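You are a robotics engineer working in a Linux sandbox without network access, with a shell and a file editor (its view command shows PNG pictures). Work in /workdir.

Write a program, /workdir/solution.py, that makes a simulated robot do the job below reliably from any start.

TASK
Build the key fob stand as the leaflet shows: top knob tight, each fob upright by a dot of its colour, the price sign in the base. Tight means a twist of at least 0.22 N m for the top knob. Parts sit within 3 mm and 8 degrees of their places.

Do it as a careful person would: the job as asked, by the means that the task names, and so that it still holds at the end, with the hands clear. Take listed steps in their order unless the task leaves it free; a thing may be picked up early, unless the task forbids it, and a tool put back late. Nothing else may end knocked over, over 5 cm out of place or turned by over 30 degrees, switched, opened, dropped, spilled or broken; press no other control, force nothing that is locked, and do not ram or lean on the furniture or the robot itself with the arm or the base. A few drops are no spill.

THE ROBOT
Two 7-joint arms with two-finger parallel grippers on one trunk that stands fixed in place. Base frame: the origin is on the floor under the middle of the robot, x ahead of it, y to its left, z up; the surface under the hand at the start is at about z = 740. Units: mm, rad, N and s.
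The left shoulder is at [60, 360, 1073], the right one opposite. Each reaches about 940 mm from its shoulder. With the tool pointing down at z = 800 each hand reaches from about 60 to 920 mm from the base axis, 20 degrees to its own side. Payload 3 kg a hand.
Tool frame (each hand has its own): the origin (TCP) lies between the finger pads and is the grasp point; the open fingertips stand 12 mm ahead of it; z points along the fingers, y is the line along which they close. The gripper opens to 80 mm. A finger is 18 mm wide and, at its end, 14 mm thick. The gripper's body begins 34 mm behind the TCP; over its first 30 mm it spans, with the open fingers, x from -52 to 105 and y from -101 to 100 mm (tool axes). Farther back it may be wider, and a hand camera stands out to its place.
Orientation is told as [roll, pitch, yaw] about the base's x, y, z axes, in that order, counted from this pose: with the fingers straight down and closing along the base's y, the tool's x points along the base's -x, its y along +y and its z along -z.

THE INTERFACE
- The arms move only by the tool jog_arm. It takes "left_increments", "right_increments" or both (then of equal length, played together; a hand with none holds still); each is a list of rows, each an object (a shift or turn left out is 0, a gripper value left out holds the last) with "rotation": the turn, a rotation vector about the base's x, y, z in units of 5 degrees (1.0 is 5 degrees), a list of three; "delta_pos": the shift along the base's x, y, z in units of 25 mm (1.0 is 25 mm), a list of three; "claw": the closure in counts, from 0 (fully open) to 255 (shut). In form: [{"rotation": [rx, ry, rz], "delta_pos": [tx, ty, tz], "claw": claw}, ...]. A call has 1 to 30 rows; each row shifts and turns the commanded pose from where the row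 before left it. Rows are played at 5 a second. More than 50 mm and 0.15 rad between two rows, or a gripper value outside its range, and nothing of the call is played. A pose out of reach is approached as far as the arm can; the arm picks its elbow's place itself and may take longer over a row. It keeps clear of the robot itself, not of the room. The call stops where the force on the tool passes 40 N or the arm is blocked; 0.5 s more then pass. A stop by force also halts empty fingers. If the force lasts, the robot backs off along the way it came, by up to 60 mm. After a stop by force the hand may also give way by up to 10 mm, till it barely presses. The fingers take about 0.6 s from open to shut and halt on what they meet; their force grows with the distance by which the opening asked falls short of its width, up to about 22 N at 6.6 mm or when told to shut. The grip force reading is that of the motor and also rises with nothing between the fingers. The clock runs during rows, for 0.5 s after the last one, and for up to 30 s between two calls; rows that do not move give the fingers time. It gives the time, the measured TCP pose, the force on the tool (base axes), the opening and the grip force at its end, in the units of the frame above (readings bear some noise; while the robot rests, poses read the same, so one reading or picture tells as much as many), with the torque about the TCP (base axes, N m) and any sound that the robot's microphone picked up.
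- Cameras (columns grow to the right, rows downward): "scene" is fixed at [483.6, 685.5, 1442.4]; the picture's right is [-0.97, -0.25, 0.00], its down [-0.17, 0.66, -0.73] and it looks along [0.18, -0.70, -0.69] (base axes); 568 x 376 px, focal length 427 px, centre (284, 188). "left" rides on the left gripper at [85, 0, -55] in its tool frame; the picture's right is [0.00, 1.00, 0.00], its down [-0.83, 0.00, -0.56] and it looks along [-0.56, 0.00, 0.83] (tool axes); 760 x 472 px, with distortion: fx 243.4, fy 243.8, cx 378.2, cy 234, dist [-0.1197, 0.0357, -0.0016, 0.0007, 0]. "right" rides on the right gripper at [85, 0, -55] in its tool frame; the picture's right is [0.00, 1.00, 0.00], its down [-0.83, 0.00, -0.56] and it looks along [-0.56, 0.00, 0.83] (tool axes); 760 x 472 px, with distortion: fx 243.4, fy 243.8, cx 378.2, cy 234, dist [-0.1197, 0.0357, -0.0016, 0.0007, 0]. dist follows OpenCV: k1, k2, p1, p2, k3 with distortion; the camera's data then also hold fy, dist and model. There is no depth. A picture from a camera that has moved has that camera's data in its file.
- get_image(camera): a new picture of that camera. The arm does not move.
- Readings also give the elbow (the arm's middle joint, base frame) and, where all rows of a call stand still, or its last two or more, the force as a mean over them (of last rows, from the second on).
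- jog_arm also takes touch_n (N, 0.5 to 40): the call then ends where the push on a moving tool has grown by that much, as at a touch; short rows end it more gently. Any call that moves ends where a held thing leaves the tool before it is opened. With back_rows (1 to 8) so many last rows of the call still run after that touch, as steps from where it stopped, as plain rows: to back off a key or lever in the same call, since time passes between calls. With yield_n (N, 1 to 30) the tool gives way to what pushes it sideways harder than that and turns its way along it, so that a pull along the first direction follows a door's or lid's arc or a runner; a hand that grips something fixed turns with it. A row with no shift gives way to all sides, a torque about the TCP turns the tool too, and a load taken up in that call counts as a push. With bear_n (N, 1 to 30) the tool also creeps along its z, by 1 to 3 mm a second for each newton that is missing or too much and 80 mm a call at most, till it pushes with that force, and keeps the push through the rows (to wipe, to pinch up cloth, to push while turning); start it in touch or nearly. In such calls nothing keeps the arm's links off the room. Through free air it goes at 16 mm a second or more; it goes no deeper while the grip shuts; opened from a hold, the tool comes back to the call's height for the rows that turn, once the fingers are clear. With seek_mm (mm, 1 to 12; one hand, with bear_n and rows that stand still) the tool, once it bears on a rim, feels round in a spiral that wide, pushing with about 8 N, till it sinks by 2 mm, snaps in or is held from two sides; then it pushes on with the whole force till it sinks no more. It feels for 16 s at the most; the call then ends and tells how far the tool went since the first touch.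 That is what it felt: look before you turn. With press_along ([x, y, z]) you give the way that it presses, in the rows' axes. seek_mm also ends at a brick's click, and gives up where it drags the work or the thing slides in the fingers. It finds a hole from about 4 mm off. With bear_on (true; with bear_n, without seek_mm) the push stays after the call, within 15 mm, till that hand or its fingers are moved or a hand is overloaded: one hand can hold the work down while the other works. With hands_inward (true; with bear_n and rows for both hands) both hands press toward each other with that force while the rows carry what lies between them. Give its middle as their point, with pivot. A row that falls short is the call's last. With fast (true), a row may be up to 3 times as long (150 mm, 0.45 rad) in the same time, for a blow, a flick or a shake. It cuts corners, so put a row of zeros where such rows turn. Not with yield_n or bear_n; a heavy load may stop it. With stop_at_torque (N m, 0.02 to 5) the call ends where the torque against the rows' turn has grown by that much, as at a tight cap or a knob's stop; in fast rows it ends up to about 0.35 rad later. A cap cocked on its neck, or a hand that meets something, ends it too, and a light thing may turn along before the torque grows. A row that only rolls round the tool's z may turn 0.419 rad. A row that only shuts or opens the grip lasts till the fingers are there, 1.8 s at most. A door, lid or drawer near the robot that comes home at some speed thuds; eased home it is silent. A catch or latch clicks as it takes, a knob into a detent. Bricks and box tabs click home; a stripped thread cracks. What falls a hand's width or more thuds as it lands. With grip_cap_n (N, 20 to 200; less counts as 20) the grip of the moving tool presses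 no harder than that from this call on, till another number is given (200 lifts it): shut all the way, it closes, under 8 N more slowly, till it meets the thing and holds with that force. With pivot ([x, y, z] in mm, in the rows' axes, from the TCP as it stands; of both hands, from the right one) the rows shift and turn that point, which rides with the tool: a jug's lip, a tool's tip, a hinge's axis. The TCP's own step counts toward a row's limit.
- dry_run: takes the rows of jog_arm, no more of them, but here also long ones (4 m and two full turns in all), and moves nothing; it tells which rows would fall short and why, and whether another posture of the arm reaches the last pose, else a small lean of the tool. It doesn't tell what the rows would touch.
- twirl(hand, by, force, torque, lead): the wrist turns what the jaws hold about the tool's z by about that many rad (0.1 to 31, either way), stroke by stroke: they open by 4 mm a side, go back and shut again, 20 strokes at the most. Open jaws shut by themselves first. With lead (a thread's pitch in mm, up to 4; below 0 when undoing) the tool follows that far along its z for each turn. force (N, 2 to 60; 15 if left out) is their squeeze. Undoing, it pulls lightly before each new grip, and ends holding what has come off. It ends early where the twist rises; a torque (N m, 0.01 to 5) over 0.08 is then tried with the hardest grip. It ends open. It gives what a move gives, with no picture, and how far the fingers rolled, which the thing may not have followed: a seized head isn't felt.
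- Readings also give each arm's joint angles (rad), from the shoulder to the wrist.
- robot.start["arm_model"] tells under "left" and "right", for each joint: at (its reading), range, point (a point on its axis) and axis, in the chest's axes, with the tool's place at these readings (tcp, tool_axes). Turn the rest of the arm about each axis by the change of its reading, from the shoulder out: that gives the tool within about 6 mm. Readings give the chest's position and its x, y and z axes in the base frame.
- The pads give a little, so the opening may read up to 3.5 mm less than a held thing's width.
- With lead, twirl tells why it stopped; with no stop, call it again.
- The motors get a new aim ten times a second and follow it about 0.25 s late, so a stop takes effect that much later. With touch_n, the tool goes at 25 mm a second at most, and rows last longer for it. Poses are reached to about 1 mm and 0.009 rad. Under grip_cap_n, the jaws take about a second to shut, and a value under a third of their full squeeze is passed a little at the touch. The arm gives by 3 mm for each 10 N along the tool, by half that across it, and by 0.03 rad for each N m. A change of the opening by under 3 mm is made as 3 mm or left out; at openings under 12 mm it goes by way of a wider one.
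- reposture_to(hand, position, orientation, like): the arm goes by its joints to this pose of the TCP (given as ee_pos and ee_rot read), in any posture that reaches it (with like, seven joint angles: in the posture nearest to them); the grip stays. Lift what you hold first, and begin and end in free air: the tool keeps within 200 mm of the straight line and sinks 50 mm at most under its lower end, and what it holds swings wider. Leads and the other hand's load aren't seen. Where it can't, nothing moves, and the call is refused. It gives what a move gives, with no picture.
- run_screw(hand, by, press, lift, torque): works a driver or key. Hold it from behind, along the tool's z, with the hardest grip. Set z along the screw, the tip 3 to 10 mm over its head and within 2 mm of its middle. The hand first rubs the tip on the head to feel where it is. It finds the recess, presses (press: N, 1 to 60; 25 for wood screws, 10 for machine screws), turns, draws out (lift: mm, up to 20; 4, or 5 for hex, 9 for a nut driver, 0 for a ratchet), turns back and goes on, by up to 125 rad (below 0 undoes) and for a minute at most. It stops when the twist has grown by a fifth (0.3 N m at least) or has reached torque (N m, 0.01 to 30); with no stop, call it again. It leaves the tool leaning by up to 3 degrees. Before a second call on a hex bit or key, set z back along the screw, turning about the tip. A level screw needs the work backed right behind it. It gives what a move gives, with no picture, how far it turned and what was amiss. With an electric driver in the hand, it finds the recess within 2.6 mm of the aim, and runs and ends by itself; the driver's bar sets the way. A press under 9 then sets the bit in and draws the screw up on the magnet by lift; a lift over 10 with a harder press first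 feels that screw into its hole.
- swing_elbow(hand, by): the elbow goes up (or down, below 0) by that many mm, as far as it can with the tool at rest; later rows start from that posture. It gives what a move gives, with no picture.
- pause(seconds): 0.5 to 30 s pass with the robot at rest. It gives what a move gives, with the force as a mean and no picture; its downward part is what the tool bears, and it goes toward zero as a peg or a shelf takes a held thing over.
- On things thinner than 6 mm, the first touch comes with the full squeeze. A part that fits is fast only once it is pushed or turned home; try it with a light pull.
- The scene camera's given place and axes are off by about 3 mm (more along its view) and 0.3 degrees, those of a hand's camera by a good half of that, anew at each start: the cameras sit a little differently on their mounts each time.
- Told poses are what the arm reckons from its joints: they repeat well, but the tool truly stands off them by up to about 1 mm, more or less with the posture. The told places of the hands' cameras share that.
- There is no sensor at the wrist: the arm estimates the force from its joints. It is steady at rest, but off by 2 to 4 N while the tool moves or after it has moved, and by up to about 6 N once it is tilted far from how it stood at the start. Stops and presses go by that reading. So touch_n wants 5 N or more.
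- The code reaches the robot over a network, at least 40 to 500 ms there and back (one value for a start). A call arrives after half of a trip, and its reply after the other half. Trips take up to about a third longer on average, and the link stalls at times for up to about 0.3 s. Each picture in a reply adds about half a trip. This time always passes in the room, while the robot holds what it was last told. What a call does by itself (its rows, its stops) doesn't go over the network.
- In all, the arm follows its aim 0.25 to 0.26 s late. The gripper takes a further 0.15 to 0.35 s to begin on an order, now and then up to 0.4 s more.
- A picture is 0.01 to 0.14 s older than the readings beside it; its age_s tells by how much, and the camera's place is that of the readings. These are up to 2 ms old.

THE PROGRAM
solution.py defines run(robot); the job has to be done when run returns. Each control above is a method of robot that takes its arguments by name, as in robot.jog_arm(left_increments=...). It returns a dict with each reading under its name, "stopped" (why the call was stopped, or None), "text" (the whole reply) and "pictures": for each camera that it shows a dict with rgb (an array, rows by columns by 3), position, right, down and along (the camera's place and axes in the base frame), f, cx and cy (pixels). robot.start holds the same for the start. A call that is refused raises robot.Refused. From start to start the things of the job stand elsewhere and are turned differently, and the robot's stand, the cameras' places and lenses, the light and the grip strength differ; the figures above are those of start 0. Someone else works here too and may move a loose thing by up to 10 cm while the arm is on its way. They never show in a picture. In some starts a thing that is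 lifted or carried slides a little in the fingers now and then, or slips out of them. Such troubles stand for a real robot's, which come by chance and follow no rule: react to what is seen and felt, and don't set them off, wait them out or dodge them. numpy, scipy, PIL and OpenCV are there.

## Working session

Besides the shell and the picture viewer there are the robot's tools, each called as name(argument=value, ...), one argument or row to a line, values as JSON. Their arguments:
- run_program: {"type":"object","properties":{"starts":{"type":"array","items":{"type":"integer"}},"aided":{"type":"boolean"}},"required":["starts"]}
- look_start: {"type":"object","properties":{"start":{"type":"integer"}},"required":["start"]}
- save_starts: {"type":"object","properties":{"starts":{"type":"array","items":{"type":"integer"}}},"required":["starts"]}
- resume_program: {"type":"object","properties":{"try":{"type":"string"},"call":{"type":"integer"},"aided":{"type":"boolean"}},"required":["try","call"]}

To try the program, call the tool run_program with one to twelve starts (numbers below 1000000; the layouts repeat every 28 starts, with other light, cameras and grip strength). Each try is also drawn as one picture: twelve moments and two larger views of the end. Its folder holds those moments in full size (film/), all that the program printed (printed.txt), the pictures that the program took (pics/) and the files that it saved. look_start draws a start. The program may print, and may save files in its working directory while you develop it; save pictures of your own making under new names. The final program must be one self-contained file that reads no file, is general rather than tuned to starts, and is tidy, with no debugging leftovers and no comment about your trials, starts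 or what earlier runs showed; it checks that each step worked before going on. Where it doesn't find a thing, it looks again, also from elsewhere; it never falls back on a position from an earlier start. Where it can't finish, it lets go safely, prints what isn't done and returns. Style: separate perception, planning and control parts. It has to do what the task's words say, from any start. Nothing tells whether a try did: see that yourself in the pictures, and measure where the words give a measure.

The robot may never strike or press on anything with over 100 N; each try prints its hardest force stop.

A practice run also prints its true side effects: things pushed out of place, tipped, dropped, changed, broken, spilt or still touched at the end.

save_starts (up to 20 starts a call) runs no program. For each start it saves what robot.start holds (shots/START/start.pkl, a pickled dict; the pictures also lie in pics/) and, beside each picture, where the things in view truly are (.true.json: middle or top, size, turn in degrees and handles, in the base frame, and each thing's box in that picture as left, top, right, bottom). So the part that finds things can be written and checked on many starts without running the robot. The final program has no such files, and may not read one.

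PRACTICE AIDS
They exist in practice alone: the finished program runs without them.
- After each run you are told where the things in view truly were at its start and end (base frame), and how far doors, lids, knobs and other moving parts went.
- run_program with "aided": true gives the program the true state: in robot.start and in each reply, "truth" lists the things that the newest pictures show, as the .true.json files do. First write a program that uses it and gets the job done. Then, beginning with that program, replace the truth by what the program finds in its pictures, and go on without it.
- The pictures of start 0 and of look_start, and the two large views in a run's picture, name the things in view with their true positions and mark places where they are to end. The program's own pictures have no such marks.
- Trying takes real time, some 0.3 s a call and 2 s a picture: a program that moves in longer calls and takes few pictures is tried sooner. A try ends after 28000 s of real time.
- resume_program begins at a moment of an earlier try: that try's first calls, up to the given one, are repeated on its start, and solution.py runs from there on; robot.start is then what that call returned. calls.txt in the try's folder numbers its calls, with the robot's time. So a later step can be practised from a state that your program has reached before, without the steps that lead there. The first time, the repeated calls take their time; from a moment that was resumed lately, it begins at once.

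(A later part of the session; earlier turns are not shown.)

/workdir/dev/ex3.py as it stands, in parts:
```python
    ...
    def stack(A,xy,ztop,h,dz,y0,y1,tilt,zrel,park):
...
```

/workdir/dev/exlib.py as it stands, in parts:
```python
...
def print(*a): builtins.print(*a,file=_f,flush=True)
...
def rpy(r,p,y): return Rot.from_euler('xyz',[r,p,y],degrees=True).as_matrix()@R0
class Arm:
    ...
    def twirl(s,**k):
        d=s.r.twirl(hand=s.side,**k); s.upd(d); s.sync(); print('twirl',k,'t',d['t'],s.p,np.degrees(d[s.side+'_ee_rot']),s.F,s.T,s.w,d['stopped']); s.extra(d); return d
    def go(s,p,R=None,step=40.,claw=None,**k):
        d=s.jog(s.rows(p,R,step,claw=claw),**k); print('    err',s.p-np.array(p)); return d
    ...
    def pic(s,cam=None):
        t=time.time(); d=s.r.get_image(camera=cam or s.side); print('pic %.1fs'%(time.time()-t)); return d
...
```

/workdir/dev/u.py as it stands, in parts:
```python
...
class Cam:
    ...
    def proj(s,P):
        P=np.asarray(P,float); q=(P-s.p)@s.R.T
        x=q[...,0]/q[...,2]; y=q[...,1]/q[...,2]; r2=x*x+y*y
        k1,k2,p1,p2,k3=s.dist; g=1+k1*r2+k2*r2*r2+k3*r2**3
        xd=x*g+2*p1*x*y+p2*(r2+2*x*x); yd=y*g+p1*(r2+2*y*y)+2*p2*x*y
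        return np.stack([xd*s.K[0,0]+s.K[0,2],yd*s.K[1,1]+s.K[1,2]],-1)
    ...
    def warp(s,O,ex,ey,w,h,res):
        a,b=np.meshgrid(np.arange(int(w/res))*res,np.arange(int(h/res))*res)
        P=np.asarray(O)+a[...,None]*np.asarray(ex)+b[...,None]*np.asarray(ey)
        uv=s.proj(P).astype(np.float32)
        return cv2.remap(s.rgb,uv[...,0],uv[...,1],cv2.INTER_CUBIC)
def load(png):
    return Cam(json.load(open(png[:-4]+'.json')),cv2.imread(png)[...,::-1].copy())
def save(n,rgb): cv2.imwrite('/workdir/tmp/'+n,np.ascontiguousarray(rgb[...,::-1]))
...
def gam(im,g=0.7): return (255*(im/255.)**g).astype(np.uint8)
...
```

View /workdir/tmp/a.png

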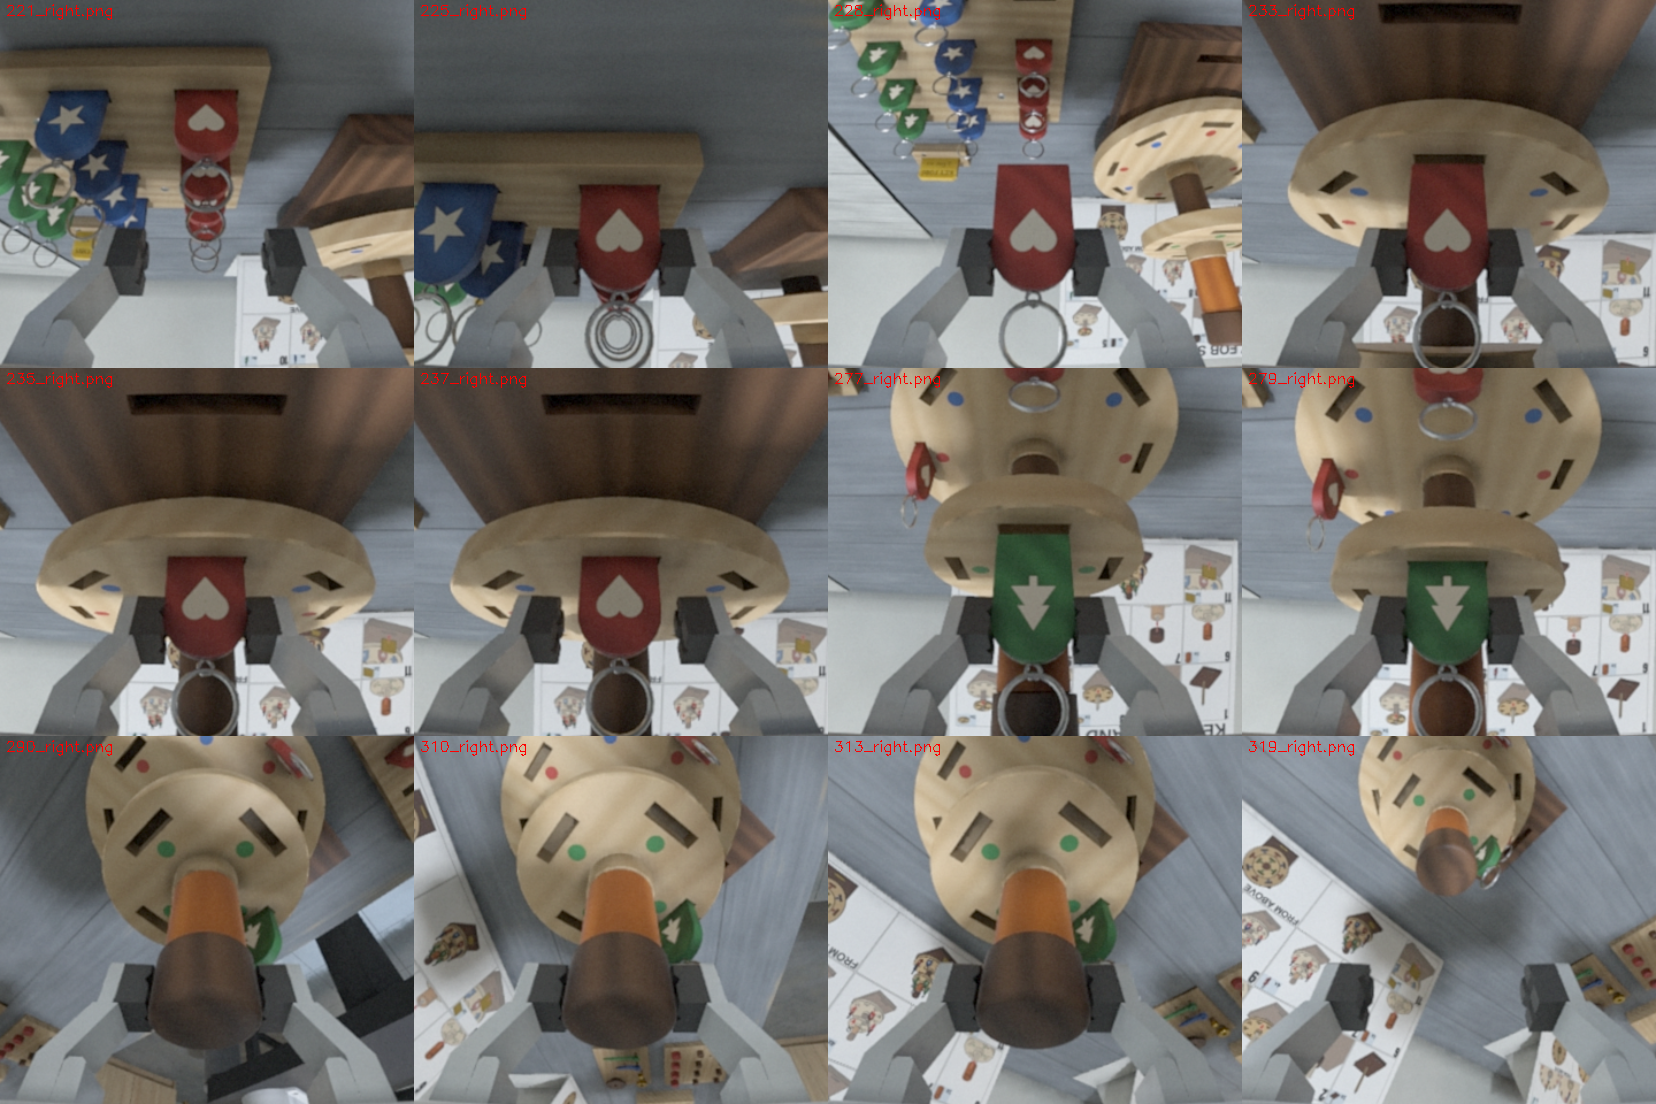

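```bash
cd /workdir
cd dev; cat > ex6.py <<'E'
def run(robot):
    L=Arm(robot,'left'); A=Arm(robot,'right')
    A.go([520,-400,1100],rpy(0,12,0)); A.pic()
    L.go([580,130,1100],rpy(0,12,0)); L.pic()
    L.go([520,430,1100],rpy(0,12,0)); L.pic()
    A.go([580,-110,1100],rpy(0,12,0)); A.pic()
E
cat exlib.py ex6.py > ../solution.py
```

```text
(no output)
```

run_program(
  starts=[10,14,19,21],
)

```text
start 10: the program ran to its end; ended at 8 s after 8 calls; force stops 0; side effects: none; picture: runs/009_start10/film.png
truly, at the start (base frame, mm): stand base middle [859.0, 67.0, 847.0], turned -107.0 degrees; short sleeve middle [647.0, 448.0, 750.0], turned -8.0 degrees; long sleeve middle [675.0, -64.0, 767.0], turned -6.0 degrees; orange sleeve middle [680.0, 78.0, 762.0], turned -28.0 degrees; large tier middle [826.0, 340.0, 755.0], turned 122.0 degrees; small tier middle [910.0, -126.0, 755.0], turned -76.0 degrees; red key fob middle [681.0, -130.0, 778.0], turned -88.0 degrees; blue key fob middle [683.0, -192.0, 778.0], turned -88.0 degrees; red key fob middle [721.0, -129.0, 778.0], turned -88.0 degrees; blue key fob middle [723.0, -191.0, 778.0], turned -88.0 degrees; red key fob middle [761.0, -127.0, 778.0], turned -88.0 degrees; blue key fob middle [763.0, -189.0, 778.0], turned -88.0 degrees; red key fob middle [801.0, -126.0, 778.0], turned -88.0 degrees; blue key fob middle [803.0, -188.0, 778.0], turned -88.0 degrees; green key fob middle [685.0, -254.0, 778.0], turned -88.0 degrees; green key fob middle [725.0, -253.0, 778.0], turned -88.0 degrees
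truly, at the end (base frame, mm): stand base middle [859.0, 67.0, 847.0], turned -107.0 degrees; short sleeve middle [647.0, 448.0, 750.0], turned -8.0 degrees; long sleeve middle [675.0, -64.0, 767.0], turned -6.0 degrees; orange sleeve middle [680.0, 78.0, 762.0], turned -28.0 degrees; large tier middle [826.0, 340.0, 755.0], turned 122.0 degrees; small tier middle [910.0, -126.0, 755.0], turned -76.0 degrees; red key fob middle [681.0, -130.0, 778.0], turned -88.0 degrees; blue key fob middle [683.0, -192.0, 778.0], turned -88.0 degrees; red key fob middle [721.0, -129.0, 778.0], turned -88.0 degrees; blue key fob middle [723.0, -191.0, 778.0], turned -88.0 degrees; red key fob middle [761.0, -127.0, 778.0], turned -88.0 degrees; blue key fob middle [763.0, -189.0, 778.0], turned -88.0 degrees; red key fob middle [801.0, -126.0, 778.0], turned -88.0 degrees; blue key fob middle [803.0, -188.0, 778.0], turned -88.0 degrees; green key fob middle [685.0, -254.0, 778.0], turned -88.0 degrees; green key fob middle [725.0, -253.0, 778.0], turned -88.0 degrees

start 14: the program ran to its end; ended at 10 s after 8 calls; force stops 0; side effects: none; picture: runs/009_start14/film.png
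truly, at the start (base frame, mm): stand base middle [687.0, 302.0, 847.0], turned -75.0 degrees; short sleeve middle [545.0, 147.0, 750.0], turned -157.0 degrees; long sleeve middle [497.0, 405.0, 767.0], turned -42.0 degrees; orange sleeve middle [482.0, 561.0, 762.0], turned -94.0 degrees; large tier middle [687.0, 574.0, 755.0], turned -103.0 degrees; small tier middle [803.0, 145.0, 755.0], turned 136.0 degrees; red key fob middle [584.0, 80.0, 778.0], turned -78.0 degrees; blue key fob middle [597.0, 19.0, 778.0], turned -78.0 degrees; red key fob middle [623.0, 88.0, 778.0], turned -78.0 degrees; blue key fob middle [636.0, 28.0, 778.0], turned -78.0 degrees; red key fob middle [662.0, 97.0, 778.0], turned -78.0 degrees; blue key fob middle [675.0, 36.0, 778.0], turned -78.0 degrees; red key fob middle [701.0, 105.0, 778.0], turned -78.0 degrees; blue key fob middle [714.0, 44.0, 778.0], turned -78.0 degrees; green key fob middle [610.0, -41.0, 778.0], turned -78.0 degrees; green key fob middle [649.0, -33.0, 778.0], turned -78.0 degrees
truly, at the end (base frame, mm): stand base middle [687.0, 302.0, 847.0], turned -75.0 degrees; short sleeve middle [545.0, 147.0, 750.0], turned -157.0 degrees; long sleeve middle [497.0, 405.0, 767.0], turned -42.0 degrees; orange sleeve middle [482.0, 561.0, 762.0], turned -94.0 degrees; large tier middle [687.0, 574.0, 755.0], turned -103.0 degrees; small tier middle [803.0, 145.0, 755.0], turned 136.0 degrees; red key fob middle [584.0, 80.0, 778.0], turned -78.0 degrees; blue key fob middle [597.0, 19.0, 778.0], turned -78.0 degrees; red key fob middle [623.0, 88.0, 778.0], turned -78.0 degrees; blue key fob middle [636.0, 28.0, 778.0], turned -78.0 degrees; red key fob middle [662.0, 97.0, 778.0], turned -78.0 degrees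; blue key fob middle [675.0, 36.0, 778.0], turned -78.0 degrees; red key fob middle [701.0, 105.0, 778.0], turned -78.0 degrees; blue key fob middle [714.0, 44.0, 778.0], turned -78.0 degrees; green key fob middle [610.0, -41.0, 778.0], turned -78.0 degrees; green key fob middle [649.0, -33.0, 778.0], turned -78.0 degrees

start 19: the program ran to its end; ended at 11 s after 8 calls; force stops 0; side effects: none; picture: runs/009_start19/film.png
truly, at the start (base frame, mm): stand base middle [639.0, -68.0, 847.0], turned -106.0 degrees; short sleeve middle [600.0, -184.0, 750.0], turned -147.0 degrees; long sleeve middle [603.0, 133.0, 767.0], turned -50.0 degrees; orange sleeve middle [591.0, 209.0, 762.0], turned 178.0 degrees; large tier middle [798.0, 200.0, 755.0], turned 99.0 degrees; small tier middle [761.0, -454.0, 755.0], turned 56.0 degrees; red key fob middle [500.0, -224.0, 778.0], turned -103.0 degrees; blue key fob middle [487.0, -284.0, 778.0], turned -103.0 degrees; red key fob middle [539.0, -233.0, 778.0], turned -103.0 degrees; blue key fob middle [526.0, -293.0, 778.0], turned -103.0 degrees; red key fob middle [578.0, -242.0, 778.0], turned -103.0 degrees; blue key fob middle [565.0, -302.0, 778.0], turned -103.0 degrees; red key fob middle [617.0, -251.0, 778.0], turned -103.0 degrees; blue key fob middle [604.0, -311.0, 778.0], turned -103.0 degrees; green key fob middle [473.0, -345.0, 778.0], turned -103.0 degrees; green key fob middle [512.0, -354.0, 778.0], turned -103.0 degrees
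truly, at the end (base frame, mm): stand base middle [639.0, -68.0, 847.0], turned -106.0 degrees; short sleeve middle [600.0, -184.0, 750.0], turned -147.0 degrees; long sleeve middle [603.0, 133.0, 767.0], turned -50.0 degrees; orange sleeve middle [591.0, 209.0, 762.0], turned 178.0 degrees; large tier middle [798.0, 200.0, 755.0], turned 99.0 degrees; small tier middle [761.0, -454.0, 755.0], turned 56.0 degrees; red key fob middle [500.0, -224.0, 778.0], turned -103.0 degrees; blue key fob middle [487.0, -284.0, 778.0], turned -103.0 degrees; red key fob middle [539.0, -233.0, 778.0], turned -103.0 degrees; blue key fob middle [526.0, -293.0, 778.0], turned -103.0 degrees; red key fob middle [578.0, -242.0, 778.0], turned -103.0 degrees; blue key fob middle [565.0, -302.0, 778.0], turned -103.0 degrees; red key fob middle [617.0, -251.0, 778.0], turned -103.0 degrees; blue key fob middle [604.0, -311.0, 778.0], turned -103.0 degrees; green key fob middle [473.0, -345.0, 778.0], turned -103.0 degrees; green key fob middle [512.0, -354.0, 778.0], turned -103.0 degrees

start 21: the program ran to its end; ended at 10 s after 8 calls; force stops 0; side effects: none; picture: runs/009_start21/film.png
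truly, at the start (base frame, mm): stand base middle [791.0, -99.0, 847.0], turned -96.0 degrees; short sleeve middle [639.0, -4.0, 750.0], turned 144.0 degrees; long sleeve middle [724.0, 86.0, 767.0], turned 41.0 degrees; orange sleeve middle [879.0, 16.0, 762.0], turned 51.0 degrees; large tier middle [909.0, 209.0, 755.0], turned -31.0 degrees; small tier middle [865.0, -258.0, 755.0], turned -100.0 degrees; red key fob middle [629.0, -256.0, 778.0], turned -96.0 degrees; blue key fob middle [623.0, -317.0, 778.0], turned -96.0 degrees; red key fob middle [669.0, -260.0, 778.0], turned -96.0 degrees; blue key fob middle [662.0, -321.0, 778.0], turned -96.0 degrees; red key fob middle [709.0, -264.0, 778.0], turned -96.0 degrees; blue key fob middle [702.0, -326.0, 778.0], turned -96.0 degrees; red key fob middle [748.0, -268.0, 778.0], turned -96.0 degrees; blue key fob middle [742.0, -330.0, 778.0], turned -96.0 degrees; green key fob middle [616.0, -379.0, 778.0], turned -96.0 degrees; green key fob middle [656.0, -383.0, 778.0], turned -96.0 degrees
truly, at the end (base frame, mm): stand base middle [791.0, -99.0, 847.0], turned -96.0 degrees; short sleeve middle [639.0, -4.0, 750.0], turned 144.0 degrees; long sleeve middle [724.0, 86.0, 767.0], turned 41.0 degrees; orange sleeve middle [879.0, 16.0, 762.0], turned 51.0 degrees; large tier middle [909.0, 209.0, 755.0], turned -31.0 degrees; small tier middle [865.0, -258.0, 755.0], turned -100.0 degrees; red key fob middle [629.0, -256.0, 778.0], turned -96.0 degrees; blue key fob middle [623.0, -317.0, 778.0], turned -96.0 degrees; red key fob middle [669.0, -260.0, 778.0], turned -96.0 degrees; blue key fob middle [662.0, -321.0, 778.0], turned -96.0 degrees; red key fob middle [709.0, -264.0, 778.0], turned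 -96.0 degrees; blue key fob middle [702.0, -326.0, 778.0], turned -96.0 degrees; red key fob middle [748.0, -268.0, 778.0], turned -96.0 degrees; blue key fob middle [742.0, -330.0, 778.0], turned -96.0 degrees; green key fob middle [616.0, -379.0, 778.0], turned -96.0 degrees; green key fob middle [656.0, -383.0, 778.0], turned -96.0 degrees
```

```bash
ls /workdir/runs
```

```text
003_start16
004_start3
005_start3
006_start3
007_start3
008_start3
009_start10
009_start14
009_start19
009_start21
```

```bash
cd /workdir/dev; cat > col.py <<'E'
from u import *
from collections import defaultdict
S=defaultdict(list)
def feat(rgb):
    l=np.log(rgb.astype(float)+4); return np.stack([l.mean(-1),l[...,0]-l[...,1],l[...,1]-l[...,2]],-1)
tabs=[]
for s in range(28):
  for cam in('left','right'):
    c=load(f'../shots/{s}/pics/000_{cam}.png'); T=json.load(open(f'../shots/{s}/pics/000_{cam}.true.json'))['things']
    F=feat(cv2.GaussianBlur(c.rgb,(0,0),0.6))
    def get(P):
        P=np.atleast_2d(P); uv=c.proj(P); d=P-c.p; ok=(uv[:,0]>30)&(uv[:,0]<730)&(uv[:,1]>5)&(uv[:,1]<285)&((d@c.R[2])>0.6*np.linalg.norm(d,axis=1))
        uv=np.round(uv[ok]).astype(int); return F[uv[:,1],uv[:,0]]
    g=np.array([(x,y,740) for x in range(600,900,10) for y in range(-300,550,10)]); f=get(g); 
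    if len(f)<100: continue
    m=np.median(f,0)
    for k in range(5): m=np.median(f[np.hypot(*(f-m)[:,1:].T)<0.08],0)
    tabs.append(m); S['table']+=list((f-m)[np.hypot(*(f-m)[:,1:].T)<0.15][::10])
    for t in T:
        x,y,z=t['centre']; a=np.radians(t['yaw']); ex=np.array([np.cos(a),np.sin(a),0]); ey=np.array([-ex[1],ex[0],0]); p=np.array([x,y,0.])
        ring=lambda r,z,n=16,o=0:[p+[0,0,z]+r*(np.cos(u)*ex+np.sin(u)*ey) for u in np.arange(n)*2*np.pi/n+o]
        if t['name']=='stand base': S['walnut']+=list(get([p+[0,0,764]+i*ex+j*ey for i in(-55,-40,40,55) for j in(-70,-40,-10,20)])-m); S['post']+=list(get([p+30*ey+[0,0,z] for z in(820,860,900,930)])-m)
        if t['name']=='large tier':
            S['beech']+=list(get(ring(45,756))-m); S['hole']+=list(get(ring(75.7,756,8))-m)
            for n,o,ch in(('reddot',0,1),('bluedot',np.pi/4,2)):
                for P in ring(64,756,4,o):
                    f=get([P+[i,j,0] for i in range(-5,6) for j in range(-5,6)])-m
                    if len(f)>100: S[n].append(f[np.argsort(f[:,1]*(1 if ch==1 else -1))[-12]])
        if t['name']=='small tier':
            for P in ring(28,756,4):
                f=get([P+[i,j,0] for i in range(-5,6) for j in range(-5,6)])-m
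                if len(f)>100: S['greendot'].append(f[np.argsort(-f[:,1])[-12]])
        if t['name']=='long sleeve': S['wsleeve']+=list(get([p+[0,0,750],p+[0,0,760]]+ring(13,794,6))-m); S['bore']+=list(get(p+[0,0,794])-m)
        if t['name']=='orange sleeve': S['orange']+=list(get([p+[0,0,750],p+[0,0,760]]+ring(13,784,6))-m); S['obore']+=list(get(p+[0,0,784])-m)
        if 'fob' in t['name']:
            f=get([p+[0,0,783]+i*ex+j*ey for i in range(-6,7,2) for j in range(-4,5,2)])-m
            k=t['name'].split()[0]
            if len(f)>30: S[k].append(f[np.argsort(f[:,1]*(1 if k=='red' else -1))[-8]])
            S['rack']+=list(get(p+[0,0,754]+31*ex+0*ey)-m)
tabs=np.array(tabs); print('table abs',tabs.mean(0),tabs.std(0),tabs.min(0),tabs.max(0))
for k,v in S.items():
    v=np.array(v); print(f'{k:9s}',len(v),np.median(v,0),np.percentile(v,10,0),np.percentile(v,90,0))
E
python3 col.py; python3 - <<'E'
from u import *
rows=[]
for s in (10,19):
    ims=[gam(load(f).warp([1050,720,756],[0,-1,0],[-1,0,0],1300,650,1.5)) for f in sorted(glob.glob(f'../runs/009_start{s}/pics/*.png'))[3:]]
    rows.append(np.hstack([ims[1],ims[0] if s==19 else ims[3]]))
save('a.png',np.vstack(rows))
E
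```

```text
table abs [ 4.42 -0.05 -0.01] [0.24 0.09 0.11] [ 3.81 -0.16 -0.13] [4.92 0.28 0.26]
table     5038 [ 0.02 -0.   -0.  ] [-0.51 -0.05 -0.08] [0.45 0.04 0.07]
walnut    709 [-0.34  0.33  0.25] [-0.61  0.17 -0.01] [0.09 0.39 0.34]
post      74 [0.17 0.25 0.38] [-0.23  0.05  0.09] [0.33 0.28 0.43]
wsleeve   260 [-0.34  0.26  0.15] [-1.18  0.1  -0.03] [0.12 0.38 0.29]
bore      31 [-1.84  0.39  0.29] [-2.63  0.14  0.  ] [-1.07  0.54  0.44]
orange    291 [-0.01  0.57  0.54] [-0.74  0.39  0.25] [0.44 0.71 0.84]
obore     37 [-1.32  0.8   0.93] [-2.09  0.62  0.54] [-0.75  1.17  1.16]
beech     437 [0.42 0.21 0.33] [0.06 0.02 0.08] [0.87 0.24 0.39]
hole      211 [-0.15  0.24  0.37] [-0.92  0.07  0.14] [0.2  0.33 0.6 ]
reddot    102 [-0.05  0.57  0.34] [-0.49  0.39  0.04] [0.41 0.73 0.4 ]
bluedot   108 [ 0.1   0.01 -0.15] [-0.33 -0.14 -0.33] [0.52 0.12 0.01]
greendot  112 [-0.01 -0.05  0.44] [-0.62 -0.31  0.23] [0.51 0.1  0.57]
rack      455 [-0.18  0.19  0.29] [-0.71 -0.02 -0.02] [0.37 0.27 0.43]
red       190 [-0.77  0.88  0.16] [-1.28  0.71 -0.09] [-0.23  1.07  0.28]
blue      176 [-0.63 -0.3  -0.41] [-1.2  -0.47 -0.69] [-0.1  -0.14 -0.28]
green     74 [-0.63 -0.48  0.46] [-1.   -0.68  0.22] [-0.16 -0.32  0.62]
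```

View /workdir/tmp/a.png

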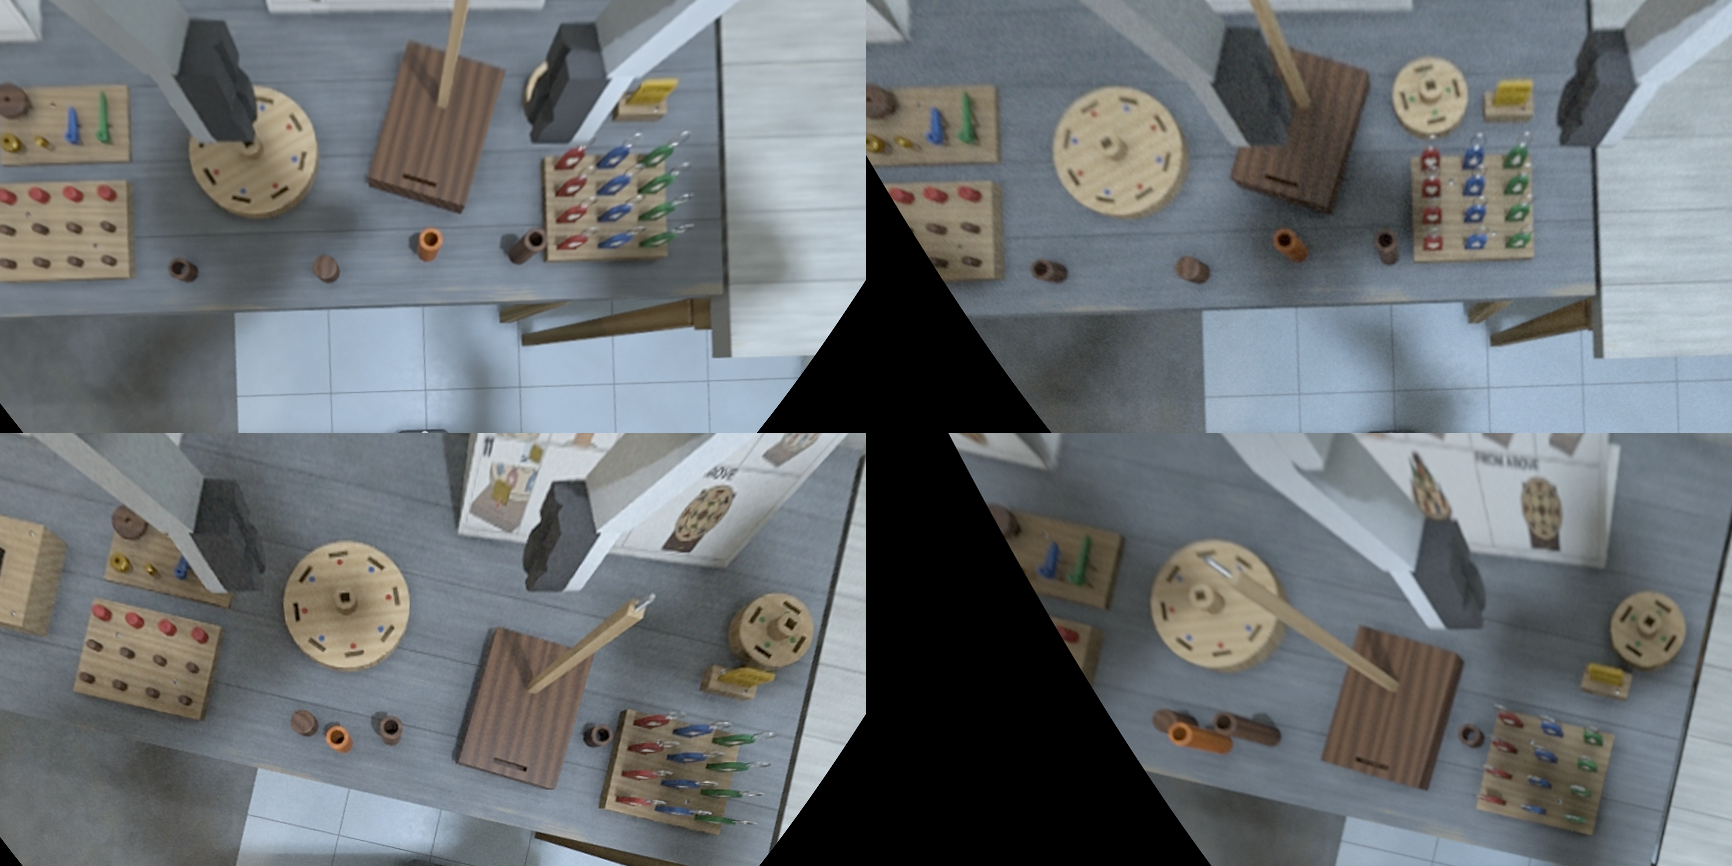

